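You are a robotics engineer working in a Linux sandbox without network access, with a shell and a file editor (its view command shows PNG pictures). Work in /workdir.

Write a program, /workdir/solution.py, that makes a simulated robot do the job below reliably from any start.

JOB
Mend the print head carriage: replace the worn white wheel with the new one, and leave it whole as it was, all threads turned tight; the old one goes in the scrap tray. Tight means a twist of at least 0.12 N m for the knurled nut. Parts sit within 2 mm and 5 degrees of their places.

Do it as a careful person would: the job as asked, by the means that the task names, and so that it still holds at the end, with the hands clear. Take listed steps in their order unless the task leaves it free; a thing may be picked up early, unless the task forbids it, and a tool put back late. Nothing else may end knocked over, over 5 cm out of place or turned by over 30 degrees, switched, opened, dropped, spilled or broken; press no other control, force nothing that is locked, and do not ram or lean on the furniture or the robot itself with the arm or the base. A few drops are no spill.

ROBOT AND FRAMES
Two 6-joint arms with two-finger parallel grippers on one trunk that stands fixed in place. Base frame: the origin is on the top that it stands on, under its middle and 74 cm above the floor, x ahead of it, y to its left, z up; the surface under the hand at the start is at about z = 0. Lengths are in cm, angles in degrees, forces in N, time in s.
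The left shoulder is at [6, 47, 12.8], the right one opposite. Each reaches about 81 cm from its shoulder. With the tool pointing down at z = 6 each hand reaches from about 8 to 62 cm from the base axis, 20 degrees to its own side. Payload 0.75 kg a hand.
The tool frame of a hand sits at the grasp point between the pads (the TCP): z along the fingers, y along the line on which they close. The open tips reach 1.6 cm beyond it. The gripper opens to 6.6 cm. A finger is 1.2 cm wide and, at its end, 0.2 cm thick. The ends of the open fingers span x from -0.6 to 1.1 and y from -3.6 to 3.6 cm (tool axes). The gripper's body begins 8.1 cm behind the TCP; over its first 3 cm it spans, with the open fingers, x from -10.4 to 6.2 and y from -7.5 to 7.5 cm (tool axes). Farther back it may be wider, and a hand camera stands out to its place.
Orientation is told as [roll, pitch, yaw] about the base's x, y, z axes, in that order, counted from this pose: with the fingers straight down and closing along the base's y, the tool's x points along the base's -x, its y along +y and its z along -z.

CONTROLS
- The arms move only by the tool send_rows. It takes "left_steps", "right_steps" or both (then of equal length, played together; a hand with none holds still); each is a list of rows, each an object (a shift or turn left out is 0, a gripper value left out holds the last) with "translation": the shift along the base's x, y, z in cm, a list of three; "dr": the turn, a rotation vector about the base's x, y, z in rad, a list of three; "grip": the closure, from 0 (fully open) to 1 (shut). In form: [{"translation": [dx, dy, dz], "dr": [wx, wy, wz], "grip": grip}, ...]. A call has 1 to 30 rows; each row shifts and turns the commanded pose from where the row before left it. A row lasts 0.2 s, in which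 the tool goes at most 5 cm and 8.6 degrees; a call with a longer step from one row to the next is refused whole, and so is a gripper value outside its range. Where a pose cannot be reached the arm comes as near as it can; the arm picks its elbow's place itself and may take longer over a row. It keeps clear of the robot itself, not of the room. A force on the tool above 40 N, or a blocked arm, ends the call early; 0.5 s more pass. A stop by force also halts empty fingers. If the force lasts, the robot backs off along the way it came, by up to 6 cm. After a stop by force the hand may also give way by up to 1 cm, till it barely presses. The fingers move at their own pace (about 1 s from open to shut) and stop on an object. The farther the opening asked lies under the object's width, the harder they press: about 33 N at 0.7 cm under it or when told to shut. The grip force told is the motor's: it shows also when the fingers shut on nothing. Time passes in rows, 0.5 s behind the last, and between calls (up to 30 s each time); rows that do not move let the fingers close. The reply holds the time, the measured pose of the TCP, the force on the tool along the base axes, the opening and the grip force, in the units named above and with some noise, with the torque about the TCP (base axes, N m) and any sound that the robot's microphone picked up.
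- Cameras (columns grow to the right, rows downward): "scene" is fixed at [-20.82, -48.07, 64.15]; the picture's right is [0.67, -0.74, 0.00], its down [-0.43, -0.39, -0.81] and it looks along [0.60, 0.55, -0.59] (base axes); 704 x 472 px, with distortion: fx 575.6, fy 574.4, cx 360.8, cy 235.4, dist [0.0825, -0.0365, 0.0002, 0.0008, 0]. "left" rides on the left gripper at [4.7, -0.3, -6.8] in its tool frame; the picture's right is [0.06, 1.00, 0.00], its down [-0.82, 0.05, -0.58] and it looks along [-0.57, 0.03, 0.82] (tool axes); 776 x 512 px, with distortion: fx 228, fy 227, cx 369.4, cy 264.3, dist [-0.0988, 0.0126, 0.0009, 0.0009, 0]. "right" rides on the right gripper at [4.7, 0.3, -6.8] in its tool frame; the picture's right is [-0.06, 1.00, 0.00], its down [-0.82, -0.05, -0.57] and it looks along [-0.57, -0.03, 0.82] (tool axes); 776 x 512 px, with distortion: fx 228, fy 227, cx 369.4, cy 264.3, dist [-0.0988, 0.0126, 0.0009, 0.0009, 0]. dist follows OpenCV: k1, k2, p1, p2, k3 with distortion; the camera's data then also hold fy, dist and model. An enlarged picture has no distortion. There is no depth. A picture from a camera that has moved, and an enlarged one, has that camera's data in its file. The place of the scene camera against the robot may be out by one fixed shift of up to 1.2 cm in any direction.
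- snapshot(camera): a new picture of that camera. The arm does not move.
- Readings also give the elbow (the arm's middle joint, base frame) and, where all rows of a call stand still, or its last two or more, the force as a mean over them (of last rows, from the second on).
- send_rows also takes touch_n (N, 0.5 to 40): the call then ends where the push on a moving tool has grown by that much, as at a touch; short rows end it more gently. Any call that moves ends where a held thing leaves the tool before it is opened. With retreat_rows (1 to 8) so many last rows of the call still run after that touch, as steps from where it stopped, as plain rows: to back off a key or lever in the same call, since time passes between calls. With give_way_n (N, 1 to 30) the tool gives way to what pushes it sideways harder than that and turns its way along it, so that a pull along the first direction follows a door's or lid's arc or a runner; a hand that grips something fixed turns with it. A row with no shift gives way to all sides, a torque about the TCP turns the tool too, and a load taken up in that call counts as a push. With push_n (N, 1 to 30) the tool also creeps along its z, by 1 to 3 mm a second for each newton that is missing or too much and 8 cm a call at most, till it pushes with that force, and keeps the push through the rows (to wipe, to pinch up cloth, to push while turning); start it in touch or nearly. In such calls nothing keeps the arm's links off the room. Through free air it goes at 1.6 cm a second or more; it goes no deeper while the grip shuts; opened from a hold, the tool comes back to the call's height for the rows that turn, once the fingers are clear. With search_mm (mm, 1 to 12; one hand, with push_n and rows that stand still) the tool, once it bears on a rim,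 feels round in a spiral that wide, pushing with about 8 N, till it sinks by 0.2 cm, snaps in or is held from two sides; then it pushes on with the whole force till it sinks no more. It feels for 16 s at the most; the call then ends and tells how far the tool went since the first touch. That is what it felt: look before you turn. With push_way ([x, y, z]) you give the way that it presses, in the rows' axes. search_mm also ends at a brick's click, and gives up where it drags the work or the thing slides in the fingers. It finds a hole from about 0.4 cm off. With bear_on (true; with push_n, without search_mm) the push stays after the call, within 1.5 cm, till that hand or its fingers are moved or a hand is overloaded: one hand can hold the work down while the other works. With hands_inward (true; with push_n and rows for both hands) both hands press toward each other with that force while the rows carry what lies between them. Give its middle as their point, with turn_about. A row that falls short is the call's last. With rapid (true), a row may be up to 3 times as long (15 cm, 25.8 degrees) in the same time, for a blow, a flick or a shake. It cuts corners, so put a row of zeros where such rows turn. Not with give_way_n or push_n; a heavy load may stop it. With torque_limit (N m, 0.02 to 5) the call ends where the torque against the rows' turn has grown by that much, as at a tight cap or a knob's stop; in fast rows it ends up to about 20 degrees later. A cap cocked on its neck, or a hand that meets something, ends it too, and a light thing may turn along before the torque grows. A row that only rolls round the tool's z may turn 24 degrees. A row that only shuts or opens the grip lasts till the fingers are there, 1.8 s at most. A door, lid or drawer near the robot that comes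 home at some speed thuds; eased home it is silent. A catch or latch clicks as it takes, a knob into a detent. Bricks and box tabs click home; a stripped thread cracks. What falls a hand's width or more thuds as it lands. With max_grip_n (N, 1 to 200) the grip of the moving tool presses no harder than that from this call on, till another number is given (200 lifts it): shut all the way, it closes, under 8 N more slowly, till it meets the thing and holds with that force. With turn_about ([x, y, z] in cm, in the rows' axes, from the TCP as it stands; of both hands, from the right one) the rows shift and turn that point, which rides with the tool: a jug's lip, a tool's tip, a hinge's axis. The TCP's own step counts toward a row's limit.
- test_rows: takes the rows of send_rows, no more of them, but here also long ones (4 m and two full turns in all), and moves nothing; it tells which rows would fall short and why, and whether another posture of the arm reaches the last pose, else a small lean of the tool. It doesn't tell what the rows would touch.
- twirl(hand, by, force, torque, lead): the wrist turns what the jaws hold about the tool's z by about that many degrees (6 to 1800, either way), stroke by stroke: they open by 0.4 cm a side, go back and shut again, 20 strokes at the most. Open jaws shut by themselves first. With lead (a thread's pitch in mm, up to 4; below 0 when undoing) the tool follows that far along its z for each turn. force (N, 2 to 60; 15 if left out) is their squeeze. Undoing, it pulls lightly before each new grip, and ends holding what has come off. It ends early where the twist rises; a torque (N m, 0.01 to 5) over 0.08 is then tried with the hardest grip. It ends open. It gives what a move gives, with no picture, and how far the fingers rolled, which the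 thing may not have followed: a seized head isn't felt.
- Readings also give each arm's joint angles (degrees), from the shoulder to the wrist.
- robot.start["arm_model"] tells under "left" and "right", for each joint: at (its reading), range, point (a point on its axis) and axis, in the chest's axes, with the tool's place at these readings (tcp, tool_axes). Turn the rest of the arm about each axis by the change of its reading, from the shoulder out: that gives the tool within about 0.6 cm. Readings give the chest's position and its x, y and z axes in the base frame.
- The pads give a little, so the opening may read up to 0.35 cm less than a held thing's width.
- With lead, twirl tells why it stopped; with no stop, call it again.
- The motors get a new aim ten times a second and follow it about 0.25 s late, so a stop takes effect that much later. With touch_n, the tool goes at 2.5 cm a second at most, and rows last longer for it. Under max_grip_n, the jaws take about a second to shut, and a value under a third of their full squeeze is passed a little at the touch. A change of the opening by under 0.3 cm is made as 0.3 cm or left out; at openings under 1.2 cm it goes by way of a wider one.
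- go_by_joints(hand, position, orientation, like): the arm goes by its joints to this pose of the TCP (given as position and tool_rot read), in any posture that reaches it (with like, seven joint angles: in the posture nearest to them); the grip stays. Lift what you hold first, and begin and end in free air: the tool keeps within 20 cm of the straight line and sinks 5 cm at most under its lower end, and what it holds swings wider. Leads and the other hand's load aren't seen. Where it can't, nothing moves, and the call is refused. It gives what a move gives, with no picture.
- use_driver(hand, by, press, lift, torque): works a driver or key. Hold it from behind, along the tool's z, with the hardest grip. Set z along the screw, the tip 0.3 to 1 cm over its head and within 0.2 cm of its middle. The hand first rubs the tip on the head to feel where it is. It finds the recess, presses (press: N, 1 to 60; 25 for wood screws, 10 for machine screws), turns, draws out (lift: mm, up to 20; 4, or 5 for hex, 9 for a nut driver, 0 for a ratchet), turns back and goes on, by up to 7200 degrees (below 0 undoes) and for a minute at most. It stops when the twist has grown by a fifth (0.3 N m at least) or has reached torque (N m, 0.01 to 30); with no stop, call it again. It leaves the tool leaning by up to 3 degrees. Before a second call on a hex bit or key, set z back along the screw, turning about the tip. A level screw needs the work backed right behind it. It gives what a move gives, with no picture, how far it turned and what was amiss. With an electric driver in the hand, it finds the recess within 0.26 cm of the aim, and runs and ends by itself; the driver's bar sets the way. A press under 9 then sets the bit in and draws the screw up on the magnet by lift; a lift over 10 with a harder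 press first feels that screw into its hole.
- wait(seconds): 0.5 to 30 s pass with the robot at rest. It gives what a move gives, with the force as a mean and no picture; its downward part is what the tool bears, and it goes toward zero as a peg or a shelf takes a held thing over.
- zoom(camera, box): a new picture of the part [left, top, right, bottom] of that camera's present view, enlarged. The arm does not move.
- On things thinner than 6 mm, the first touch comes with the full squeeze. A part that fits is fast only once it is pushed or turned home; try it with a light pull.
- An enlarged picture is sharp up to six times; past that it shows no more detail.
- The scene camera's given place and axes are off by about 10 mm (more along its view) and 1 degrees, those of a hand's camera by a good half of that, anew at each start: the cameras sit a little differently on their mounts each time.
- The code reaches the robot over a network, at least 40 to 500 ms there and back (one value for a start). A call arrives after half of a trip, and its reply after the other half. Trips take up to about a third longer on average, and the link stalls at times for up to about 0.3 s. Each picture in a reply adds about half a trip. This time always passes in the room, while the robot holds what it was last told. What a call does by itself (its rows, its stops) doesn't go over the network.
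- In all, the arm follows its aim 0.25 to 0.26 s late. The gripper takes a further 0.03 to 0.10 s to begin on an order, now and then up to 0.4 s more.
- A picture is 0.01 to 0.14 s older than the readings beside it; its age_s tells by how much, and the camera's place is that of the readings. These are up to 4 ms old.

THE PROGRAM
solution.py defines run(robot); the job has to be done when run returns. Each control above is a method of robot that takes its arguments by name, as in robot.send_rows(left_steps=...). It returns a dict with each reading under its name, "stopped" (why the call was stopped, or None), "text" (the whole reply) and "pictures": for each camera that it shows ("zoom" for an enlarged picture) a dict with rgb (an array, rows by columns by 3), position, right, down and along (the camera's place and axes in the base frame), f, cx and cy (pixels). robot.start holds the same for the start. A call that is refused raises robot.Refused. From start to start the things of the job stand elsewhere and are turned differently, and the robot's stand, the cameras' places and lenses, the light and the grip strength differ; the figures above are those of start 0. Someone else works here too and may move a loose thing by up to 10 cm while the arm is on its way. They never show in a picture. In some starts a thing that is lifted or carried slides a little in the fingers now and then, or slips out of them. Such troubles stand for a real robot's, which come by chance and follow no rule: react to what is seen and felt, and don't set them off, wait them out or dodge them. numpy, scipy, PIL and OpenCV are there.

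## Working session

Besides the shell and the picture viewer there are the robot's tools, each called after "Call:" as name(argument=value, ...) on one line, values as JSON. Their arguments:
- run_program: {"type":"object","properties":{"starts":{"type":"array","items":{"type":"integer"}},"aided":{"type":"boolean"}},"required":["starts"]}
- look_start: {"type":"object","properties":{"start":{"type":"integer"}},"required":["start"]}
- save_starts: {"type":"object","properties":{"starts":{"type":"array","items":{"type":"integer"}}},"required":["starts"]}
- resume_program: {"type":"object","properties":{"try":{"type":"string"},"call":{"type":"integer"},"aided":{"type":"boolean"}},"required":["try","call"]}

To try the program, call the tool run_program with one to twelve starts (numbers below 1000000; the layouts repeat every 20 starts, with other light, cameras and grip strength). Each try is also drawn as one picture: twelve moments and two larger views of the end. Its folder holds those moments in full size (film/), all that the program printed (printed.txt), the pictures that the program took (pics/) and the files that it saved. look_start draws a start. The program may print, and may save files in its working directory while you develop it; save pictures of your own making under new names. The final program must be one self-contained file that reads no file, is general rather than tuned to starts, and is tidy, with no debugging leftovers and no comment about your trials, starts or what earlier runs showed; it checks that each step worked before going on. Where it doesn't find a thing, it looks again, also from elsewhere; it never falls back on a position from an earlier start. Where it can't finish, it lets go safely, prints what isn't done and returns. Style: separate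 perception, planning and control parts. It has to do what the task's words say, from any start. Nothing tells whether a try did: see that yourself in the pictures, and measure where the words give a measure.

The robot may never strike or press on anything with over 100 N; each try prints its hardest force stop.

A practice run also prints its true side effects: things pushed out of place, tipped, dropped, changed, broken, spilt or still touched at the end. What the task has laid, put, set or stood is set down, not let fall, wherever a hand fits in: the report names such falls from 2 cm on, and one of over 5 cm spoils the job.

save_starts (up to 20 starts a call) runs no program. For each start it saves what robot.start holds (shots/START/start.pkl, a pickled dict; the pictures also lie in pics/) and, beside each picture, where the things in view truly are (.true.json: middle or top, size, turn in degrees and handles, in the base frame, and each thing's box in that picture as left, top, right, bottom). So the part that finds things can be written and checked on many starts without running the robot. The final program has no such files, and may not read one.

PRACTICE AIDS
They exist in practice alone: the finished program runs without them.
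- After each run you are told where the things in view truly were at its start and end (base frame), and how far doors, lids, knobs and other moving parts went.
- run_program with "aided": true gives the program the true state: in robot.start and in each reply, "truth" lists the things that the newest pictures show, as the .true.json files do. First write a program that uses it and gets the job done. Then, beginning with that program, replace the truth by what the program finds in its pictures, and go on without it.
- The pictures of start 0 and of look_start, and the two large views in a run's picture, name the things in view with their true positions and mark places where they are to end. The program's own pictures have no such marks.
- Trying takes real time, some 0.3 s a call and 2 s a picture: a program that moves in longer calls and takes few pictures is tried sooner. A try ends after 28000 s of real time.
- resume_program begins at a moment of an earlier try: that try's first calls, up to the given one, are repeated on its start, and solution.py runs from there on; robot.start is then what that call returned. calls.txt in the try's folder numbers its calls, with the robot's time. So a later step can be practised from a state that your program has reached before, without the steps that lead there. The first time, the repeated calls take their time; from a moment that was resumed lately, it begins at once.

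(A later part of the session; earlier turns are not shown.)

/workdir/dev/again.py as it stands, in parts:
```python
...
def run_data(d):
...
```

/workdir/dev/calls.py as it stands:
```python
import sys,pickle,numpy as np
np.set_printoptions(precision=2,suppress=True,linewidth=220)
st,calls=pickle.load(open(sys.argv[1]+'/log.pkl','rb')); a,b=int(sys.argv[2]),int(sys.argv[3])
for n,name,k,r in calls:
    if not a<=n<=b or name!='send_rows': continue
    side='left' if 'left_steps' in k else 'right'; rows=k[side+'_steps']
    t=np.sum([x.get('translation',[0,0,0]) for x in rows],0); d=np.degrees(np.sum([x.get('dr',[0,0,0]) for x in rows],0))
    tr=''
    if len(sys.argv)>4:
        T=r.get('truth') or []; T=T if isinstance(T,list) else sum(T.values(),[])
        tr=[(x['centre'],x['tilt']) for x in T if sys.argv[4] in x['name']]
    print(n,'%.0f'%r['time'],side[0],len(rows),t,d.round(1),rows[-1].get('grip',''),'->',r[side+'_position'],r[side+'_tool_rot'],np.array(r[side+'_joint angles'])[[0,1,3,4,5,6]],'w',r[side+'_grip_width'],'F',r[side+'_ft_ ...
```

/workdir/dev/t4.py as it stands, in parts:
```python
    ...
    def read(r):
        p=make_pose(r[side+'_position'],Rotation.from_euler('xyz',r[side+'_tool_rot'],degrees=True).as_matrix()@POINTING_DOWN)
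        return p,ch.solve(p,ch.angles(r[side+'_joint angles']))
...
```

Call:
run_program(starts=[74,49,55,56], aided=true)

```text
start 74: the program ran to its end; ended at 1511 s after 1180 calls; force stops 0; side effects: none; picture: runs/022_start74/film.png
truly, at the start (base frame, cm): wheel middle [19.4, -11.9, 0.5], turned -49.0 degrees; wheel middle [32.0, -2.4, 6.0], turned -90.0 degrees; wheel middle [32.0, -7.6, 6.0], turned -90.0 degrees; wheel brace middle [29.0, -5.0, 7.4], turned -90.0 degrees; knurled nut middle [26.0, -5.0, 9.1], turned -90.0 degrees; knurled nut middle [32.0, -2.4, 9.1], turned -90.0 degrees; knurled nut middle [32.0, -7.6, 9.1], turned -90.0 degrees; worn white wheel middle [26.0, -5.0, 6.0], turned -90.0 degrees; scrap top [30.0, 12.0, 0.4], turned -90.0 degrees; spare print head middle [29.0, -5.0, 5.3], turned -90.0 degrees; scrap tray middle [30.0, 12.0, 1.1], turned -90.0 degrees; carriage leaflet middle [54.9, 7.9, 13.3], turned -94.0 degrees; double gear middle [26.0, -41.0, 1.2], turned -90.0 degrees; motor pinion middle [34.0, -42.0, 0.7], turned -90.0 degrees; belt pulley middle [41.5, -42.5, 0.7], turned -90.0 degrees; double gear middle [26.0, -50.0, 1.2], turned -90.0 degrees
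truly, at the end (base frame, cm): wheel middle [26.0, -5.0, 6.0], turned 166.0 degrees; wheel middle [32.0, -2.4, 6.0], turned -90.0 degrees; wheel middle [32.0, -7.6, 6.0], turned -90.0 degrees; wheel brace middle [29.0, -5.0, 7.4], turned -90.0 degrees; knurled nut middle [15.1, -10.9, 1.1], turned 14.0 degrees; knurled nut middle [32.0, -2.4, 9.1], turned 72.0 degrees; knurled nut middle [32.0, -7.6, 9.1], turned 58.0 degrees; worn white wheel middle [30.3, 12.2, 0.9], turned -77.0 degrees; scrap top [30.0, 11.6, 0.4], turned -90.0 degrees; double gear middle [26.0, -41.0, 1.2], turned -90.0 degrees; double gear middle [26.0, -50.0, 1.2], turned -90.0 degrees; motor pinion middle [34.0, -42.0, 0.7], turned -90.0 degrees; motor shaft middle [27.5, -61.4, 6.9], turned to -0.0 degrees (shut 0.0, open 360.0); output gear middle [35.0, -50.0, 2.0], turned -90.0 degrees; belt pulley middle [41.5, -42.5, 0.7], turned -90.0 degrees; scrap tray middle [30.0, 11.6, 1.1], turned -90.0 degrees
truly, parts that move: motor shaft turns from 0 (shut) to 360 (open) degrees: -0 at the start, -0 to -0 on the way, -0 at the end
Trouble (set aside nut 1): nut 1 does not stand where it was put
Trouble (find nut 1): nut 1 is nowhere to be seen
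Trouble (find nut 1): nut 1 is nowhere to be seen
Trouble (set aside the brace): the brace slipped out of the fingers
Trouble (put on the new wheel): the new wheel slipped out of the fingers
Trouble (pick up nut 1): nut 1 is not where it was
Trouble (find nut 1): nut 1 is nowhere to be seen
Trouble (pick up nut 1): nut 1 is not where it was
Trouble (find nut 1): nut 1 is nowhere to be seen
Trouble (put on nut 2): nut 2 slipped out of the fingers
Trouble (pick up nut 2): nut 2 is not where it was
Not done: nut 1 is not on the carriage but lost

start 49: the program ran to its end; ended at 1180 s after 876 calls; force stops 0; side effects: none; picture: runs/022_start49/film.png
truly, at the start (base frame, cm): wheel middle [21.3, -15.1, 0.5], turned 164.0 degrees; wheel middle [27.0, 2.6, 6.0], turned -90.0 degrees; wheel middle [27.0, -2.6, 6.0], turned -90.0 degrees; wheel brace middle [24.0, 0.0, 7.4], turned -90.0 degrees; knurled nut middle [21.0, 0.0, 9.1], turned -90.0 degrees; knurled nut middle [27.0, 2.6, 9.1], turned -90.0 degrees; knurled nut middle [27.0, -2.6, 9.1], turned -90.0 degrees; worn white wheel middle [21.0, 0.0, 6.0], turned -90.0 degrees; scrap top [26.4, 12.4, 0.4], turned 173.0 degrees; spare print head middle [24.0, 0.0, 5.3], turned -90.0 degrees; scrap tray middle [26.4, 12.4, 1.1], turned 173.0 degrees; carriage leaflet middle [52.8, -0.9, 13.3], turned -93.0 degrees; motor pinion middle [29.0, -37.0, 0.7], turned -90.0 degrees; belt pulley middle [36.5, -37.5, 0.7], turned -90.0 degrees; double gear middle [21.0, -36.0, 1.2], turned -90.0 degrees; output gear middle [30.0, -45.0, 2.0], turned -90.0 degrees
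truly, at the end (base frame, cm): wheel middle [20.6, -15.2, 1.2], turned 152.0 degrees; wheel middle [27.0, 2.5, 6.0], turned -90.0 degrees; wheel middle [27.0, -2.6, 6.0], turned -90.0 degrees; wheel brace middle [24.0, 0.0, 7.4], turned -90.0 degrees; knurled nut middle [13.6, -14.6, 0.7], turned 43.0 degrees; knurled nut middle [14.8, 11.5, 0.7], turned 104.0 degrees; knurled nut middle [28.4, -14.5, 0.7], turned 78.0 degrees; worn white wheel middle [21.0, -0.1, 6.0], turned -90.0 degrees; scrap top [26.4, 12.4, 0.4], turned 173.0 degrees; double gear middle [21.0, -36.0, 1.2], turned -90.0 degrees; double gear middle [21.0, -45.0, 1.2], turned -90.0 degrees; motor pinion middle [29.0, -37.0, 0.7], turned -90.0 degrees; motor shaft middle [22.5, -56.4, 6.9], turned to -0.0 degrees (shut 0.0, open 360.0); output gear middle [30.0, -45.0, 2.0], turned -90.0 degrees; belt pulley middle [36.5, -37.5, 0.7], turned -90.0 degrees; ball bearing middle [38.0, -45.5, 0.5], turned -90.0 degrees
truly, parts that move: motor shaft turns from 0 (shut) to 360 (open) degrees: -0 at the start, -0 to -0 on the way, -0 at the end
Trouble (set aside the brace): the brace slipped out of the fingers
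Trouble (find the brace): the brace is nowhere to be seen
Trouble (find the brace): the brace is nowhere to be seen
Trouble (find the brace): the brace is nowhere to be seen
Trouble (find the brace): the brace is nowhere to be seen
Trouble (find the brace): the brace is nowhere to be seen
Trouble (find the brace): the brace is nowhere to be seen
Trouble (take off the worn wheel): the worn wheel is not seen on the carriage
Trouble (pick up the worn wheel): the worn wheel is not where it was
Trouble (pick up the worn wheel): the worn wheel is not where it was
Trouble (pick up the worn wheel): the worn wheel is not where it was
Trouble (pick up the worn wheel): the worn wheel is not where it was
Trouble (pick up the worn wheel): the worn wheel is not where it was
Trouble (pick up the worn wheel): the worn wheel is not where it was
Trouble (put on the new wheel): the new wheel slipped out of the fingers
Trouble (find the new wheel): the new wheel is nowhere to be seen
Trouble (find the new wheel): the new wheel is nowhere to be seen
Trouble (find the new wheel): the new wheel is nowhere to be seen
Trouble (find the new wheel): the new wheel is nowhere to be seen
Trouble (find the new wheel): the new wheel is nowhere to be seen
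Not done: the worn wheel is not in the scrap tray; the new wheel is not on the carriage but lost; the brace is not on the carriage but lost; nut 1 is not on the carriage but on the table; nut 2 is not on the carriage but on the table; nut 3 is not on the carriage but on the table

start 55: the program ran to its end; ended at 537 s after 436 calls; force stops 3, the hardest at 65 N; side effects: none; picture: runs/022_start55/film.png
truly, at the start (base frame, cm): wheel middle [11.2, 10.0, 0.5], turned -44.0 degrees; wheel middle [27.0, 7.6, 6.0], turned -90.0 degrees; wheel middle [27.0, 2.4, 6.0], turned -90.0 degrees; wheel brace middle [24.0, 5.0, 7.4], turned -90.0 degrees; knurled nut middle [21.0, 5.0, 9.1], turned -90.0 degrees; knurled nut middle [27.0, 7.6, 9.1], turned -90.0 degrees; knurled nut middle [27.0, 2.4, 9.1], turned -90.0 degrees; worn white wheel middle [21.0, 5.0, 6.0], turned -90.0 degrees; scrap top [25.0, 22.0, 0.4], turned -90.0 degrees; spare print head middle [24.0, 5.0, 5.3], turned -90.0 degrees; carriage leaflet middle [49.5, 1.6, 13.3], turned -99.0 degrees; scrap tray middle [25.0, 22.0, 1.1], turned -90.0 degrees; double gear middle [21.0, -31.0, 1.2], turned -90.0 degrees; motor pinion middle [29.0, -32.0, 0.7], turned -90.0 degrees; belt pulley middle [36.5, -32.5, 0.7], turned -90.0 degrees; output gear middle [30.0, -40.0, 2.0], turned -90.0 degrees
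truly, at the end (base frame, cm): wheel middle [11.2, 10.0, 0.5], turned -44.0 degrees; wheel middle [26.9, 7.7, 6.0], turned -90.0 degrees; wheel middle [27.0, 2.5, 6.0], turned -90.0 degrees; wheel brace middle [24.0, 5.0, 7.4], turned -90.0 degrees; knurled nut middle [21.0, 5.0, 9.5], turned 109.0 degrees; knurled nut middle [27.0, 7.6, 9.1], turned -90.0 degrees; knurled nut middle [27.0, 2.4, 9.1], turned -90.0 degrees; worn white wheel middle [21.0, 5.0, 6.0], turned -90.0 degrees; scrap top [25.0, 22.0, 0.4], turned -90.0 degrees; motor shaft middle [22.5, -51.4, 6.9], turned to -0.0 degrees (shut 0.0, open 360.0); double gear middle [21.0, -31.0, 1.2], turned -90.0 degrees; double gear middle [21.0, -40.0, 1.2], turned -90.0 degrees; motor pinion middle [29.0, -32.0, 0.7], turned -90.0 degrees; output gear middle [30.0, -40.0, 2.0], turned -90.0 degrees; gearbox frame middle [22.5, -57.0, 6.1], turned -90.0 degrees; belt pulley middle [36.5, -32.5, 0.7], turned -90.0 degrees
truly, parts that move: motor shaft turns from 0 (shut) to 360 (open) degrees: -0 at the start, -0 to -0 on the way, -0 at the end
Trouble (set aside nut 1): nut 1 slipped out of the fingers
Trouble (find nut 1): nut 1 is nowhere to be seen
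Trouble (find nut 1): nut 1 is nowhere to be seen
Trouble (find nut 1): stopped in row 10 (left hand): the force on the tool passed its limit at 65 N (the readings are from after the stop); the commanded pose is now the measured one
Trouble (find nut 1): nut 1 is nowhere to be seen
Trouble (find nut 1): nut 1 is nowhere to be seen
Trouble (find nut 1): stopped in row 18 (left hand): the force on the tool passed its limit at 40 N (the readings are from after the stop); the commanded pose is now the measured one
Trouble (get clear): stopped in row 5 (left hand): the arm was blocked; the commanded pose is now the measured one
Trouble (take off nut 2): stopped in row 3 (left hand): the arm was blocked; the commanded pose is now the measured one
Trouble (get clear): stopped in row 3 (left hand): the arm was blocked (hand on something outside); the commanded pose is now the measured one
Trouble (take off nut 2): stopped in row 3 (left hand): the arm was blocked; the commanded pose is now the measured one
Trouble (get clear): stopped in row 3 (left hand): the arm was blocked (hand on something outside); the commanded pose is now the measured one
Trouble (take off nut 2): it found no way there; nothing moved
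Trouble (take off nut 2): it found no way there; nothing moved
Trouble (take off nut 2): it found no way there; nothing moved
Trouble (take off nut 2): it found no way there; nothing moved
Trouble (get clear): stopped in row 5 (left hand): the force on the tool passed its limit at 46 N (the readings are from after the stop); the commanded pose is now the measured one
Not done: the worn wheel is still on the carriage; nut 1 is off and lost

start 56: the program ran to its end; ended at 1689 s after 1192 calls; force stops 4, the hardest at 58 N; side effects: cr worn was dropped, not set down; picture: runs/022_start56/film.png
truly, at the start (base frame, cm): wheel middle [28.4, -11.6, 0.5], turned 102.0 degrees; wheel middle [32.0, 2.6, 6.0], turned -90.0 degrees; wheel middle [32.0, -2.6, 6.0], turned -90.0 degrees; wheel brace middle [29.0, 0.0, 7.4], turned -90.0 degrees; knurled nut middle [26.0, 0.0, 9.1], turned -90.0 degrees; knurled nut middle [32.0, 2.6, 9.1], turned -90.0 degrees; knurled nut middle [32.0, -2.6, 9.1], turned -90.0 degrees; worn white wheel middle [26.0, 0.0, 6.0], turned -90.0 degrees; scrap top [33.3, 12.0, 0.4], turned 81.0 degrees; scrap tray middle [33.3, 12.0, 1.1], turned 81.0 degrees; spare print head middle [29.0, 0.0, 5.3], turned -90.0 degrees; carriage leaflet middle [55.4, 1.0, 13.3], turned -97.0 degrees; double gear middle [26.0, -36.0, 1.2], turned -90.0 degrees; motor pinion middle [34.0, -37.0, 0.7], turned -90.0 degrees; belt pulley middle [41.5, -37.5, 0.7], turned -90.0 degrees; output gear middle [35.0, -45.0, 2.0], turned -90.0 degrees
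truly, at the end (base frame, cm): wheel middle [25.6, -0.7, 6.1], turned -56.0 degrees; wheel middle [31.1, 2.7, 5.2], turned -85.0 degrees; wheel middle [31.9, -2.4, 6.2], turned -76.0 degrees; wheel brace middle [22.1, 5.9, 1.1], turned -24.0 degrees; knurled nut middle [21.0, -12.1, 0.7], turned 15.0 degrees; knurled nut middle [27.7, 10.0, 1.1], turned -136.0 degrees; knurled nut middle [17.4, -3.5, 0.7], turned -166.0 degrees; worn white wheel middle [36.9, 11.2, 0.9], turned -58.0 degrees; scrap top [34.2, 11.9, 0.4], turned 82.0 degrees; double gear middle [26.0, -36.0, 1.2], turned -90.0 degrees; double gear middle [26.0, -45.0, 1.2], turned -90.0 degrees; motor shaft middle [27.5, -56.4, 6.9], turned to -0.0 degrees (shut 0.0, open 360.0); motor pinion middle [34.0, -37.0, 0.7], turned -90.0 degrees; output gear middle [35.0, -45.0, 2.0], turned -90.0 degrees; belt pulley middle [41.5, -37.5, 0.7], turned -90.0 degrees; gearbox frame middle [27.5, -62.0, 6.1], turned -90.0 degrees
truly, parts that move: motor shaft turns from 0 (shut) to 360 (open) degrees: -0 at the start, -0 to -0 on the way, -0 at the end
Trouble (set aside nut 2): nut 2 slipped out of the fingers
Trouble (find nut 2): nut 2 is nowhere to be seen
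Trouble (find nut 2): nut 2 is nowhere to be seen
Trouble (find nut 2): nut 2 is nowhere to be seen
Trouble (find nut 2): nut 2 is nowhere to be seen
Trouble (find nut 2): nut 2 is nowhere to be seen
Trouble (find nut 2): nut 2 is nowhere to be seen
Trouble (set aside nut 3): nut 3 does not stand where it was put
Trouble (find nut 3): nut 3 is nowhere to be seen
Trouble (find nut 3): nut 3 is nowhere to be seen
Trouble (find nut 3): nut 3 is nowhere to be seen
Trouble (find nut 3): nut 3 is nowhere to be seen
Trouble (find nut 3): nut 3 is nowhere to be seen
Trouble (find nut 3): nut 3 is nowhere to be seen
Trouble (take off the brace): the brace does not come off its studs
Trouble (set aside the brace): there is no room on the table for the brace
Trouble (set aside the brace): the brace slipped out of the fingers
Trouble (put on the new wheel): the new wheel slipped out of the fingers
Trouble (put on the new wheel): the cradle is not seen where it should be
Trouble (pick up the brace): the fingers did not close on the brace
Trouble (pick up the brace): the brace is not where it was
Trouble (pick up the brace): the brace is not where it was
Trouble (get clear): stopped in row 2 (left hand): the force on the tool passed its limit at 42 N (the readings are from after the stop); the commanded pose is now the measured one
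Trouble (pick up the brace): the brace is not where it was
Trouble (pick up the brace): stopped in row 4 (left hand): the force on the tool passed its limit at 45 N (the readings are from after the stop); the commanded pose is now the measured one
Trouble (get clear): stopped in row 7 (left hand): the force on the tool passed its limit at 58 N (the readings are from after the stop); the commanded pose is now the measured one
Trouble (pick up the brace): stopped in row 11 (left hand): the force on the tool passed its limit at 40 N (the readings are from after the stop); the commanded pose is now the measured one
Not done: the brace is not on the carriage but on the table; nut 1 is not on the carriage but on the table; nut 2 is not on the carriage but lost; nut 3 is not on the carriage but lost
```

```bash
cd /workdir && for s in 74 55; do echo "#### $s"; grep -n "DROP\|TROUBLE\|truth\| stop \|===" runs/022_start$s/notes.txt | cut -d: -f2- | sed 's/ nut\[/ N[/g; s/wheel\[/W[/g; s/, /,/g' | cut -c1-210 | head -46; done
```

```text
#### 74
26 23s === find the new wheel
26 23s    truth W[19.4,-11.9,0.5] t0 W[32.0,-2.4,6.0] t0 W[32.0,-7.6,6.0] t0 brace[29.0,-5.0,7.4] t0 d N[26.0,-5.0,9.1] t0 d N[32.0,-2.4,9.1] t0 d N[32.0,-7.6,9.1] t0 W[26.0,-5.0,6.0] t0
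29 25s === take off nut 1
104 137s === set aside nut 1
108 143s DROP nut 1 3 14 0.00 
114 150s TROUBLE set aside nut 1 nut 1 does not stand where it was put
115 152s === find nut 1
115 152s    truth W[19.4,-11.9,0.5] t0 W[32.0,-2.4,6.0] t0 W[32.0,-7.6,6.0] t0 brace[29.0,-5.0,7.4] t0 d N[15.1,-10.9,1.1] t90 d N[32.0,-2.4,9.1] t0 d N[32.0,-7.6,9.1] t0 W[26.0,-5.0,6.0] t0
178 220s TROUBLE find nut 1 nut 1 is nowhere to be seen
179 222s === find nut 1
179 222s    truth W[19.4,-11.9,0.5] t0 W[32.0,-2.4,6.0] t0 W[32.0,-7.6,6.0] t0 brace[29.0,-5.0,7.4] t0 d N[15.1,-10.9,1.1] t90 d N[32.0,-2.4,9.1] t0 d N[32.0,-7.6,9.1] t0 W[26.0,-5.0,6.0] t0
241 291s TROUBLE find nut 1 nut 1 is nowhere to be seen
242 293s === find nut 1
242 293s    truth W[19.4,-11.9,0.5] t0 W[32.0,-2.4,6.0] t0 W[32.0,-7.6,6.0] t0 brace[29.0,-5.0,7.4] t0 d N[15.1,-10.9,1.1] t90 d N[32.0,-2.4,9.1] t0 d N[32.0,-7.6,9.1] t0 W[26.0,-5.0,6.0] t0
284 332s === take off nut 2
352 436s === set aside nut 2
362 448s === take off nut 3
442 566s === set aside nut 3
446 572s DROP nut 3 2 8 0.00 
454 582s === take off the brace
484 604s === set aside the brace
485 607s DROP the brace 3 9 0.00 
488 610s TROUBLE set aside the brace the brace slipped out of the fingers
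490 613s === find the brace
490 613s    truth W[19.4,-11.9,0.5] t0 W[32.0,-2.4,6.0] t0 W[32.0,-7.5,6.0] t0 brace[8.2,-0.9,0.9] t0 d N[15.1,-10.9,1.1] t90 d N[17.8,5.1,0.7] t0 d N[27.0,-18.7,0.7] t0 W[26.0,-5.0,6.0] t0
516 643s === pick out the match of the new wheel
519 651s === take off the worn wheel
558 677s === scrap the worn wheel
570 696s === pick up the new wheel
570 696s    truth W[19.4,-11.9,0.5] t0 W[32.0,-2.4,6.0] t0 W[32.0,-7.5,6.0] t0 brace[8.2,-0.9,0.9] t0 d N[15.1,-10.9,1.1] t90 d N[17.8,5.1,0.7] t0 d N[27.0,-18.7,0.7] t0 W[30.3,12.2,0.9] t0
582 710s === put on the new wheel
583 712s DROP the new wheel 0 9 0.00 
585 713s TROUBLE put on the new wheel the new wheel slipped out of the fingers
587 715s === find the new wheel
587 715s    truth W[16.8,-13.9,0.5] t180 W[32.0,-2.4,6.0] t0 W[32.0,-7.5,6.0] t0 brace[8.2,-0.9,0.9] t0 d N[15.1,-10.9,1.1] t90 d N[17.8,5.1,0.7] t0 d N[27.0,-18.7,0.7] t0 W[30.3,12.2,0.9] t0
595 725s === pick up the new wheel
595 725s    truth W[16.8,-13.9,0.5] t180 W[32.0,-2.4,6.0] t0 W[32.0,-7.5,6.0] t0 brace[8.2,-0.9,0.9] t0 d N[15.1,-10.9,1.1] t90 d N[17.8,5.1,0.7] t0 d N[27.0,-18.7,0.7] t0 W[30.3,12.2,0.9] t0
610 740s === put on the new wheel
630 760s === seat the new wheel
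632 762s === pick up the brace
632 762s    truth W[26.1,-4.9,6.0] t180 W[32.0,-2.4,6.0] t0 W[32.0,-7.5,6.0] t0 brace[8.2,-0.9,0.9] t0 d N[15.1,-10.9,1.1] t90 d N[17.8,5.1,0.7] t0 d N[27.0,-18.7,0.7] t0 W[30.3,12.2,0.9] t0
645 780s === put on the brace
659 794s === seat the brace
661 796s === pick up nut 1
661 796s    truth W[26.1,-5.0,6.0] t180 W[32.0,-2.4,6.0] t0 W[32.0,-7.6,6.0] t0 brace[29.0,-5.0,7.4] t0 d N[15.1,-10.9,1.1] t90 d N[17.8,5.1,0.7] t0 d N[27.0,-18.7,0.7] t0 W[30.3,12.2,0.9] t0
665 800s TROUBLE pick up nut 1 nut 1 is not where it was
#### 55
29 26s === find the new wheel
29 26s    truth W[11.2,10.0,0.5] t0 W[27.0,7.6,6.0] t0 W[27.0,2.4,6.0] t0 brace[24.0,5.0,7.4] t0 d N[21.0,5.0,9.1] t0 d N[27.0,7.6,9.1] t0 d N[27.0,2.4,9.1] t0 W[21.0,5.0,6.0] t0
32 30s === take off nut 1
108 145s === set aside nut 1
109 148s DROP nut 1 0 8 0.00 
112 149s TROUBLE set aside nut 1 nut 1 slipped out of the fingers
114 151s === find nut 1
114 151s    truth W[11.2,10.0,0.5] t0 W[26.9,7.7,6.0] t0 W[27.0,2.5,6.0] t0 brace[24.0,5.0,7.4] t0 d N[21.0,5.0,9.5] t0 d N[27.0,7.6,9.1] t0 d N[27.0,2.4,9.1] t0 W[21.0,5.0,6.0] t0
159 200s TROUBLE find nut 1 nut 1 is nowhere to be seen
160 201s === find nut 1
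160 201s    truth W[11.2,10.0,0.5] t0 W[26.9,7.7,6.0] t0 W[27.0,2.5,6.0] t0 brace[24.0,5.0,7.4] t0 d N[21.0,5.0,9.5] t0 d N[27.0,7.6,9.1] t0 d N[27.0,2.4,9.1] t0 W[21.0,5.0,6.0] t0
256 275s TROUBLE find nut 1 nut 1 is nowhere to be seen
257 276s === find nut 1
257 276s    truth W[11.2,10.0,0.5] t0 W[26.9,7.7,6.0] t0 W[27.0,2.5,6.0] t0 brace[24.0,5.0,7.4] t0 d N[21.0,5.0,9.5] t0 d N[27.0,7.6,9.1] t0 d N[27.0,2.4,9.1] t0 W[21.0,5.0,6.0] t0
280 304s stop stopped in row 10 (left hand): the force on the tool passed its limit at 65 N (the readings are from after the stop); the commanded pose is now the measured one
280 304s TROUBLE find nut 1 stopped in row 10 (left hand): the force on the tool passed its limit at 65 N (the readings are from after the stop); the commanded pose is now the measured one
281 306s === find nut 1
281 306s    truth W[11.2,10.0,0.5] t0 W[26.9,7.7,6.0] t0 W[27.0,2.5,6.0] t0 brace[24.0,5.0,7.4] t0 d N[21.0,5.0,9.5] t0 d N[27.0,7.6,9.1] t0 d N[27.0,2.4,9.1] t0 W[21.0,5.0,6.0] t0
338 396s TROUBLE find nut 1 nut 1 is nowhere to be seen
339 397s === find nut 1
339 397s    truth W[11.2,10.0,0.5] t0 W[26.9,7.7,6.0] t0 W[27.0,2.5,6.0] t0 brace[24.0,5.0,7.4] t0 d N[21.0,5.0,9.5] t0 d N[27.0,7.6,9.1] t0 d N[27.0,2.4,9.1] t0 W[21.0,5.0,6.0] t0
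387 464s TROUBLE find nut 1 nut 1 is nowhere to be seen
388 465s === find nut 1
388 465s    truth W[11.2,10.0,0.5] t0 W[26.9,7.7,6.0] t0 W[27.0,2.5,6.0] t0 brace[24.0,5.0,7.4] t0 d N[21.0,5.0,9.5] t0 d N[27.0,7.6,9.1] t0 d N[27.0,2.4,9.1] t0 W[21.0,5.0,6.0] t0
405 486s stop stopped in row 18 (left hand): the force on the tool passed its limit at 40 N (the readings are from after the stop); the commanded pose is now the measured one
405 486s TROUBLE find nut 1 stopped in row 18 (left hand): the force on the tool passed its limit at 40 N (the readings are from after the stop); the commanded pose is now the measured one
406 487s stop stopped in row 5 (left hand): the arm was blocked; the commanded pose is now the measured one
406 487s TROUBLE get clear stopped in row 5 (left hand): the arm was blocked; the commanded pose is now the measured one
406 487s === take off nut 2
407 488s stop stopped in row 3 (left hand): the arm was blocked; the commanded pose is now the measured one
407 488s TROUBLE take off nut 2 stopped in row 3 (left hand): the arm was blocked; the commanded pose is now the measured one
408 489s stop stopped in row 3 (left hand): the arm was blocked (hand on something outside); the commanded pose is now the measured one
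408 489s TROUBLE get clear stopped in row 3 (left hand): the arm was blocked (hand on something outside); the commanded pose is now the measured one
408 489s === take off nut 2
409 490s stop stopped in row 3 (left hand): the arm was blocked; the commanded pose is now the measured one
409 490s TROUBLE take off nut 2 stopped in row 3 (left hand): the arm was blocked; the commanded pose is now the measured one
410 492s stop stopped in row 3 (left hand): the arm was blocked (hand on something outside); the commanded pose is now the measured one
410 492s TROUBLE get clear stopped in row 3 (left hand): the arm was blocked (hand on something outside); the commanded pose is now the measured one
410 492s === take off nut 2
414 499s TROUBLE take off nut 2 it found no way there; nothing moved
415 503s === take off nut 2
419 509s TROUBLE take off nut 2 it found no way there; nothing moved
420 509s === take off nut 2
424 519s TROUBLE take off nut 2 it found no way there; nothing moved
425 520s === take off nut 2
428 526s TROUBLE take off nut 2 it found no way there; nothing moved
```

```bash
cd /workdir && python3 dev/calls.py runs/022_start55 274 281 | cut -c1-260; python3 dev/calls.py runs/022_start55 400 408 | cut -c1-260; awk '$1>=256 && $1<=281' runs/022_start55/notes.txt | cut -c1-170 | tail -14; ls runs/022_start55/film runs/022_start55/map02[5-8]*
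```

```text
274 295 l 30 [  9.11 -16.8    7.74] [-178.5   33.2  -63.4]  -> [21.56, 27.34, 23.54] [121.1, 31.1, 159.8] [ 11.6  12.4 138.1  81.4 125.2  87.6] w 6.6 F [-3.5, 0.6, 1.9]   
275 296 l 3 [ 0.41 -1.46  0.25] [-11.3   1.9  -8.1]  -> [21.59, 27.21, 23.57] [121.3, 31.5, 159.7] [ 12.   12.5 137.8  81.5 125.3  87.3] w 6.6 F [-5.3, 2.0, 2.4]   
277 297 l 30 [-46.36  35.72 -28.27] [-44.  -85.2 -41.9]  -> [21.55, 27.2, 23.56] [121.5, 32.0, 160.0] [ 12.1  12.5 137.9  81.5 125.3  86.8] w 6.6 F [5.1, -0.2, -3.3]   
278 298 l 30 [ 30.94 -54.5  -33.62] [  7.  -85.7 -69.8]  -> [29.25, 21.79, 17.65] [114.4, 27.5, 141.5] [ 19.6  34.2 108.8  78.8 125.3  99.6] w 6.6 F [-6.8, 3.4, 3.3]   
279 301 l 30 [25.13 -8.27 13.62] [-11.3 -69.1  88.8]  -> [36.52, 2.83, 7.32] [56.5, 15.4, 99.7] [ 39.6  71.   17.2  54.7 116.7 145.9] w 6.6 F [-5.6, 5.4, 1.8]   
280 304 l 19 [ 0.4  18.94  5.92] [-77.    2.8  52.3]  -> [37.34, 17.06, 10.4] [99.2, 40.6, 170.3] [ 16.5  36.1 112.2  94.3  95.5  80.9] w 6.6 F [0.2, 0.3, 4.3] stopped in row 10 (left hand): the force on the tool passed its limit at 65 N (the readings are from
281 306 l 22 [-21.72  58.23  67.01] [-80.9  12.8   6.2]  -> [29.77, 33.44, 31.9] [126.3, 37.9, -173.2] [ -6.4   1.9 130.1  97.7 125.4 102.5] w 6.6 F [6.4, -0.3, -3.8]   
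400 479 l 25 [-5.53  4.59  0.58] [ 48.1  17.2 -21.6]  -> [57.58, 23.9, 41.19] [84.4, -14.3, -44.7] [ 44.7  47.   14.8 -84.6  91.4 -13.9] w 6.6 F [-4.7, 5.3, -1.5]   
402 480 l 30 [-11.14  -1.45   6.51] [43.5 -2.9 10. ]  -> [57.78, 23.78, 40.22] [85.8, -16.9, -43.1] [ 44.7  49.4  13.1 -86.6  92.3 -10.5] w 6.6 F [-3.4, 4.2, 0.9]   
403 481 l 9 [ 1.22 -3.04 -3.13] [26.1 20.4 15.3]  -> [57.75, 23.82, 40.2] [85.7, -17.1, -42.9] [ 44.7  49.4  13.2 -86.6  92.4 -10.3] w 6.6 F [-2.9, 2.3, 0.6]   
405 486 l 30 [-2.99 -2.02 16.69] [ 42.5 -26.1   7.3]  -> [55.95, 22.85, 22.3] [164.5, -35.7, -122.9] [  37.9   52.2   79.  -141.4  110.7  110.7] w 6.6 F [2.6, -3.9, -1.2] stopped in row 18 (left hand): the force on the tool passed its limit at 40 N (the readin
406 487 l 22 [-79.43  -0.42 -71.26] [-91.7  94.8  80.2]  -> [46.55, 23.23, 14.39] [158.1, -50.8, -108.5] [  50.5   52.    90.9 -110.6  120.3  118.8] w 6.6 F [-3.8, 3.6, 1.5] stopped in row 5 (left hand): the arm was blocked; the commanded pose is now the measu
407 488 l 30 [-88.34   2.4  -40.96] [-101.6   81.2   53.5]  -> [45.6, 23.72, 13.76] [158.2, -53.2, -106.3] [  51.4   52.    91.  -106.1  121.2  120.3] w 6.6 F [-2.2, 1.3, 0.4] stopped in row 3 (left hand): the arm was blocked; the commanded pose is now the mea
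408 489 l 21 [-75.3   4.  -64. ] [-89.   48.   91.6]  -> [43.48, 26.06, 12.2] [160.9, -59.8, -101.1] [ 52.   51.8  91.2 -93.9 123.5 126.2] w 6.6 F [-0.3, 0.5, 0.3] stopped in row 3 (left hand): the arm was blocked (hand on something outside); the commanded pos
262 284s scan [23.56 16.96] tray None
264 286s scan [14.56 25.96] tray None
266 287s scan [12.   16.96] tray [24.85 22.22]
268 288s scan [14.56  7.96] tray None
269 288s examine nut 1 0.32 19 [14.92 -2.27  0.01]
269 288s examine failed nut 1 [array([15.18, -1.96,  0.  ])]
271 289s scan [15.12 -2.  ] tray None
272 289s examine nut 1 0.32 19 [15.4  -2.42  0.01]
272 289s examine failed nut 1 [array([15.63, -2.15,  0.  ])]
276 296s scan [16. 10.] tray None
280 304s stop stopped in row 10 (left hand): the force on the tool passed its limit at 65 N (the readings are from after the stop); the commanded pose is now the measured
280 304s TROUBLE find nut 1 stopped in row 10 (left hand): the force on the tool passed its limit at 65 N (the readings are from after the stop); the commanded pose is no
281 306s === find nut 1
281 306s    truth wheel[11.2, 10.0, 0.5] t0 wheel[26.9, 7.7, 6.0] t0 wheel[27.0, 2.5, 6.0] t0 brace[24.0, 5.0, 7.4] t0 d nut[21.0, 5.0, 9.5] t0 d nut[27.0, 7.6, 9.1] t0 d
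runs/022_start55/map0250.png
runs/022_start55/map0252.png
runs/022_start55/map0255.png
runs/022_start55/map0260.png
runs/022_start55/map0262.png
runs/022_start55/map0264.png
runs/022_start55/map0266.png
runs/022_start55/map0268.png
runs/022_start55/map0271.png
runs/022_start55/map0276.png
runs/022_start55/map0286.png

runs/022_start55/film:
00_0s.png
01_24s.png
02_52s.png
03_80s.png
04_107s.png
05_136s.png
06_179s.png
07_231s.png
08_288s.png
09_360s.png
10_449s.png
11_537s.png
```

View /workdir/runs/022_start55/film.png

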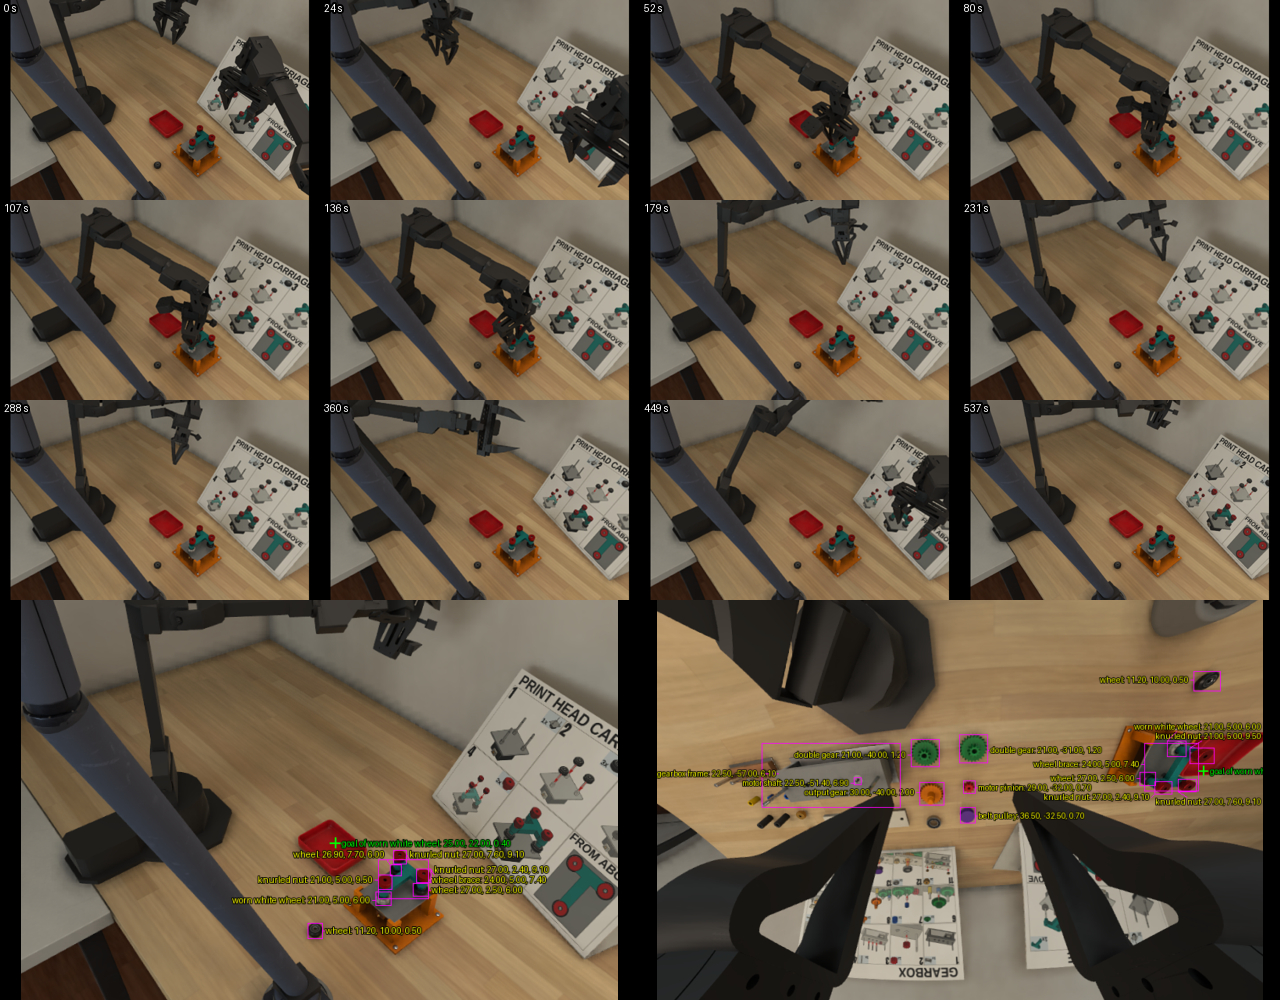

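```bash
cd /workdir && python3 dev/calls.py runs/022_start55 256 275 | cut -c1-220; grep -n "" runs/022_start55/calls.txt | sed -n '268,276p' | cut -c1-200; python3 - <<'EOF'
exec(open('/workdir/dev/again.py').read())
d='runs/022_start55'
calls,states,files=run_data(d)
for n in sorted(states):
    if 112<n<290:
        s=states[n]; a=s['arms'][0]
        print(n,s['arm'],a['joints'].round(0),a['sag'].round(1),a['command'][:3,3].round(1))
EOF
```

```text
257 276 r 1 [ 0.19 -0.01  0.03] [-0.1  0.1 -0.8]  -> [28.01, -31.59, 14.33] [0.6, 1.1, 153.3] [  35.9  -14.5  122.    -1.4   72.5 -117. ] w 6.6 F [1.3, 2.1, 1.0]   
258 281 r 24 [-11.84  -3.99  12.35] [   5.    -1.3 -150.9]  -> [16.28, -35.63, 26.41] [-1.2, -0.6, 2.1] [ 49.5 -38.1 116.   -1.3 102.6  47.1] w 6.6 F [1.8, -1.5, -5.2]   
259 283 l 24 [ 2.08 38.53 12.13] [ 40.2  45.9 -13.1]  -> [29.31, 24.38, 27.47] [25.2, -15.4, 134.2] [ 31.6   5.   79.8  22.9 114.5 175.2] w 6.6 F [-6.1, 5.0, -5.3]   
261 284 l 20 [-0.08  8.79  5.9 ] [  7.4  14.5 -10.6]  -> [29.29, 24.35, 27.47] [25.2, -15.4, 134.2] [ 31.6   5.   79.7  22.9 114.5 175.2] w 6.6 F [-4.9, 3.5, -3.4]   
263 286 l 21 [ 3.53 26.52 -4.04] [  3.   11.2 -26.8]  -> [29.37, 24.31, 27.36] [25.2, -15.5, 134.2] [ 31.6   5.2  79.7  22.9 114.4 175.2] w 6.6 F [-4.8, 4.3, -2.1]   
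265 287 l 22 [33.09 17.61  7.28] [  3.9  30.  -38.6]  -> [29.44, 24.17, 27.29] [24.9, -15.2, 134.3] [ 31.8   5.2  79.7  22.7 114.  175.3] w 6.6 F [-2.4, 2.3, -1.6]   
267 288 l 24 [29.86 -4.52  7.6 ] [ 18.7   8.8 -31.7]  -> [29.5, 24.04, 27.01] [24.9, -14.9, 134.5] [ 31.9   5.2  80.2  22.7 113.1 175.3] w 6.6 F [7.0, -3.5, 4.5]   
270 289 l 29 [ 22.87 -25.85  10.75] [ 28.8  -3.8 -32.6]  -> [28.45, 24.12, 26.69] [24.4, -13.4, 135.0] [ 32.6   2.3  84.1  22.5 110.3 175.3] w 6.6 F [9.0, -5.1, 4.3]   
273 292 l 30 [  5.16   7.39 -11.36] [-82.7 -51.2 -88.7]  -> [11.21, 40.54, 22.38] [36.1, 21.0, 152.0] [-49.9 -55.1 140.1  30.  125.3 106.1] w 6.6 F [3.7, 0.5, 2.9]   
274 295 l 30 [  9.11 -16.8    7.74] [-178.5   33.2  -63.4]  -> [21.56, 27.34, 23.54] [121.1, 31.1, 159.8] [ 11.6  12.4 138.1  81.4 125.2  87.6] w 6.6 F [-3.5, 0.6, 1.9]   
275 296 l 3 [ 0.41 -1.46  0.25] [-11.3   1.9  -8.1]  -> [21.59, 27.21, 23.57] [121.3, 31.5, 159.7] [ 12.   12.5 137.8  81.5 125.3  87.3] w 6.6 F [-5.3, 2.0, 2.4]   
268:268 288.0 s zoom
269:269 288.4 s zoom
270:270 289.3 s send_rows
271:271 289.4 s zoom
272:272 289.6 s zoom
273:273 291.7 s send_rows
274:274 295.1 s send_rows
275:275 295.9 s send_rows
276:276 295.9 s zoom
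117 0 [  71.  -12.  108.   -0.   84. -131.] [ 0.2 -0.7 -0.7 -0.   0.1 -0.1] [15.6 19.  21.9]
119 0 [  57.   -4.   99.    0.   85. -116.] [ 0.3 -0.8 -0.8 -0.1  0.2 -0.3] [24.8 18.4 21.3]
121 0 [  62.  -28.  120.   -0.   87. -122.] [ 0.3 -0.4 -0.7  0.   0.2 -0.2] [15.9 28.  21.5]
123 0 [  76.  -13.  109.   -0.   85. -136.] [ 0.1 -0.6 -0.8  0.1  0.1 -0.1] [12.9 18.8 21.1]
125 0 [  76.    5.   89.   -0.   87. -136.] [ 0.1 -0.9 -0.7  0.1  0.1 -0.2] [15.4  9.7 21.4]
127 0 [  73.    1.   92.   -0.   86. -133.] [ 0.1 -0.8 -0.6  0.1  0.1 -0.2] [16.8 12.1 22. ]
129 0 [  54.  -35.  125.   -0.   89. -145.] [ 0.  -0.5 -0.5  0.1  0.2 -0.2] [16.5 32.4 21.3]
131 0 [  52.   18.   70.   -0.   92. -142.] [ 0.  -0.7 -0.9  0.1  0.3 -0.2] [34.  11.4 21.2]
132 0 [  52.   18.   70.   -0.   92. -142.] [ 0.  -0.7 -0.9  0.1  0.3 -0.2] [34.  11.4 21.2]
135 0 [  50.   37.   24.    2.  126. -100.] [ -1.    2.3   8.   -0.5 -16.9  40.2] [47.   1.7 15.3]
136 0 [  50.   37.   24.    2.  126. -100.] [ -1.    2.3   8.   -0.5 -16.9  40.2] [47.   1.7 15.3]
138 0 [  44.   11.   60.   19.  104. -175.] [ -8.8  -5.7  27.7  -7.  -23.4  57.6] [38.2 30.9 15.8]
140 0 [  44.   11.   60.   19.  103. -175.] [  9.3   6.1  18.9 -13.6 -28.4  64.7] [25.7 -4.  11.5]
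141 0 [  44.   11.   60.   19.  103. -175.] [  9.3   6.1  18.9 -13.6 -28.4  64.7] [25.7 -4.  11.5]
143 0 [  43.   11.   61.   19.  103. -175.] [ 26.1   9.2  30.2 -20.3 -36.8  72.5] [12.8  4.3  0.5]
144 0 [  43.   11.   61.   19.  103. -175.] [ 26.1   9.2  30.2 -20.3 -36.8  72.5] [12.8  4.3  0.5]
147 1 [  42.   11.   61.   19.  103. -175.] [ 27.3 -14.1  56.9 -27.1 -37.4  98.5] [17.7 32.   9.4]
148 1 [  42.   11.   61.   19.  103. -175.] [ 27.3 -14.1  56.9 -27.1 -37.4  98.5] [17.7 32.   9.4]
150 1 [  42.   11.   61.   19.  103. -175.] [ 27.3 -14.1  56.9 -27.1 -37.4  98.5] [17.7 32.   9.4]
151 1 [  42.   11.   61.   19.  103. -175.] [ 27.3 -14.1  56.9 -27.1 -37.4  98.5] [17.7 32.   9.4]
153 1 [  42.   11.   61.   19.  103. -175.] [ 27.3 -14.1  56.9 -27.1 -37.4  98.5] [17.7 32.   9.4]
155 1 [  42.   11.   61.   19.  103. -175.] [ 27.3 -14.1  56.9 -27.1 -37.4  98.5] [17.7 32.   9.4]
156 1 [  42.   11.   61.   19.  103. -175.] [ 27.3 -14.1  56.9 -27.1 -37.4  98.5] [17.7 32.   9.4]
158 1 [  42.   11.   61.   19.  103. -175.] [ 27.3 -14.1  56.9 -27.1 -37.4  98.5] [17.7 32.   9.4]
159 1 [  42.   11.   61.   19.  103. -175.] [ 27.3 -14.1  56.9 -27.1 -37.4  98.5] [17.7 32.   9.4]
164 0 [  42.   10.   62.   20.  102. -175.] [ 41.8 -25.2  79.4 -34.  -43.5  35.4] [10.9 34.4  1.3]
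165 0 [  42.   10.   62.   20.  102. -175.] [ 41.8 -25.2  79.4 -34.  -43.5  35.4] [10.9 34.4  1.3]
169 0 [  41.    9.   64.   20.  100. -175.] [ 59.4 -21.4  89.2 -41.1 -50.9 -28.8] [ 6.  33.4 -2.8]
170 0 [  41.    9.   64.   20.  100. -175.] [ 59.4 -21.4  89.2 -41.1 -50.9 -28.8] [ 6.  33.4 -2.8]
174 0 [  40.    7.   67.   21.   98. -175.] [ 68.3 -27.8 105.8 -48.6 -55.4 -95.3] [13.6 45.7 -4.7]
175 0 [  40.    7.   67.   21.   98. -175.] [ 68.3 -27.8 105.8 -48.6 -55.4 -95.3] [13.6 45.7 -4.7]
178 0 [  40.    6.   69.   22.   96. -175.] [  86.7  -21.9  112.2  -56.2  -61.1 -159.6] [12.  43.6 -4.9]
179 0 [  40.    6.   69.   22.   96. -175.] [  86.7  -21.9  112.2  -56.2  -61.1 -159.6] [12.  43.6 -4.9]
183 0 [  39.    6.   71.   23.   94. -175.] [  99.4  -39.3  137.7  -64.2  -63.6 -227.3] [ 32.9  53.5 -11.6]
186 0 [  38.    5.   72.   24.   93. -175.] [ 118.2  -48.5  156.   -72.5  -66.5 -291.4] [ 41.   43.4 -11.3]
190 0 [  37.    4.   74.   25.   91. -175.] [ 137.5  -48.5  163.2  -81.4  -68.  -355.5] [38.9 31.8 -6.9]
191 0 [  37.    4.   74.   25.   91. -175.] [ 137.5  -48.5  163.2  -81.4  -68.  -355.5] [38.9 31.8 -6.9]
195 0 [  36.    3.   76.   27.   90. -175.] [ 157.8  -40.3  165.2  -90.8  -71.3 -419.8] [34.6 21.8  1.7]
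196 0 [  36.    3.   76.   27.   90. -175.] [ 157.8  -40.3  165.2  -90.8  -71.3 -419.8] [34.6 21.8  1.7]
200 0 [  35.    2.   78.   28.   89. -175.] [ 176.5  -40.8  172.6 -100.7  -72.3 -483.3] [30.4  8.9  0.8]
201 0 [  35.    2.   78.   28.   89. -175.] [ 176.5  -40.8  172.6 -100.7  -72.3 -483.3] [30.4  8.9  0.8]
205 0 [  34.    2.   79.   30.   89. -175.] [ 198.   -31.7  172.6 -111.3  -75.1 -547.7] [15.1  4.4 11.6]
206 0 [  34.    2.   79.   30.   89. -175.] [ 198.   -31.7  172.6 -111.3  -75.1 -547.7] [15.1  4.4 11.6]
210 0 [  33.    1.   80.   32.   88. -175.] [ 208.5  -49.5  194.9 -122.6  -74.9 -613.5] [ 20.5 -14.   -2.2]
214 0 [  33.    1.   81.   33.   89. -175.] [ 218.2  -41.6  189.3 -134.   -73.6 -678.8] [ 8.7 -1.   8.8]
215 0 [  33.    1.   81.   33.   89. -175.] [ 218.2  -41.6  189.3 -134.   -73.6 -678.8] [ 8.7 -1.   8.8]
219 0 [  32.    1.   82.   34.   89. -175.] [ 231.   -43.2  203.1 -146.   -79.4 -745.2] [ -0.2 -17.7  24.9]
220 0 [  32.    1.   82.   34.   89. -175.] [ 231.   -43.2  203.1 -146.   -79.4 -745.2] [ -0.2 -17.7  24.9]
224 0 [  31.    1.   82.   35.   90. -175.] [ 230.7  -47.7  213.5 -158.4  -81.4 -812.1] [ 15.9 -19.9  21.1]
225 0 [  31.    1.   82.   35.   90. -175.] [ 230.7  -47.7  213.5 -158.4  -81.4 -812.1] [ 15.9 -19.9  21.1]
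229 0 [  29.    1.   82.   37.   93. -175.] [ 241.6  -47.7  224.6 -171.4  -88.1 -877.2] [ -6.9 -19.2  41.5]
230 0 [  29.    1.   82.   37.   93. -175.] [ 241.6  -47.7  224.6 -171.4  -88.1 -877.2] [ -6.9 -19.2  41.5]
234 0 [  28.    2.   82.   35.   95. -175.] [ 267.3  -16.2  174.2 -183.8  -79.5 -942.1] [-2.9 41.9 -1.6]
235 0 [  28.    2.   82.   35.   95. -175.] [ 267.3  -16.2  174.2 -183.8  -79.5 -942.1] [-2.9 41.9 -1.6]
239 0 [  27.    5.   79.   10.  116. -175.] [  293.5    -7.1   172.1  -187.5   -91.3 -1006.8] [-31.4  37.9  28.7]
240 0 [  27.    5.   79.   10.  116. -175.] [  293.5    -7.1   172.1  -187.5   -91.3 -1006.8] [-31.4  37.9  28.7]
244 1 [  20.  -18.  118.   28.   83. -123.] [ 306.2  -15.9  170.2 -197.3  -85.1 -991.3] [-49.   25.1  13. ]
245 1 [  20.  -18.  118.   28.   83. -123.] [ 306.2  -15.9  170.2 -197.3  -85.1 -991.3] [-49.   25.1  13. ]
247 1 [  20.  -18.  118.   28.   83. -123.] [ 306.2  -15.9  170.2 -197.3  -85.1 -991.3] [-49.   25.1  13. ]
248 1 [  20.  -18.  118.   28.   83. -123.] [ 306.2  -15.9  170.2 -197.3  -85.1 -991.3] [-49.   25.1  13. ]
250 1 [  20.  -18.  118.   28.   83. -123.] [ 306.2  -15.9  170.2 -197.3  -85.1 -991.3] [-49.   25.1  13. ]
252 1 [  20.  -18.  118.   28.   83. -123.] [ 306.2  -15.9  170.2 -197.3  -85.1 -991.3] [-49.   25.1  13. ]
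253 1 [  20.  -18.  118.   28.   83. -123.] [ 306.2  -15.9  170.2 -197.3  -85.1 -991.3] [-49.   25.1  13. ]
255 1 [  20.  -18.  118.   28.   83. -123.] [ 306.2  -15.9  170.2 -197.3  -85.1 -991.3] [-49.   25.1  13. ]
256 1 [  20.  -18.  118.   28.   83. -123.] [ 306.2  -15.9  170.2 -197.3  -85.1 -991.3] [-49.   25.1  13. ]
260 0 [  32.    5.   80.   23.  115. -175.] [ 325.9  -24.5  183.9 -205.3  -95.6 -982.5] [-46.9  63.6  25.1]
262 0 [  32.    5.   80.   23.  115. -175.] [ 339.   -29.7  194.2 -213.4 -106.  -977. ] [-47.   72.4  31. ]
264 0 [  32.    5.   80.   23.  115. -175.] [ 355.3  -46.9  215.1 -221.4 -115.6 -972.8] [-43.5  98.9  27. ]
266 0 [  32.    5.   80.   23.  114. -175.] [ 377.3  -56.4  229.6 -229.4 -126.  -964.8] [-10.4 116.6  34.3]
268 0 [  32.    5.   80.   23.  113. -175.] [ 399.3  -56.4  234.  -237.3 -135.3 -956.9] [ 19.5 112.   41.9]
269 0 [  32.    5.   80.   23.  113. -175.] [ 399.3  -56.4  234.  -237.3 -135.3 -956.9] [ 19.5 112.   41.9]
271 0 [  33.    2.   84.   22.  110. -175.] [ 422.5  -44.7  226.7 -245.2 -144.4 -949.7] [42.4 86.2 52.6]
272 0 [  33.    2.   84.   22.  110. -175.] [ 422.5  -44.7  226.7 -245.2 -144.4 -949.7] [42.4 86.2 52.6]
276 0 [ 12.  13. 138.  82. 125. -87.] [  452.9   -50.4   204.3  -273.7  -158.2 -1030.8] [57.  75.3 49.2]
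286 0 [ -5.  24.  82. -95. -84. -48.] [  481.6   -40.    191.4  -197.3  -150.2 -1012.4] [55.5 31.5 28.1]
```

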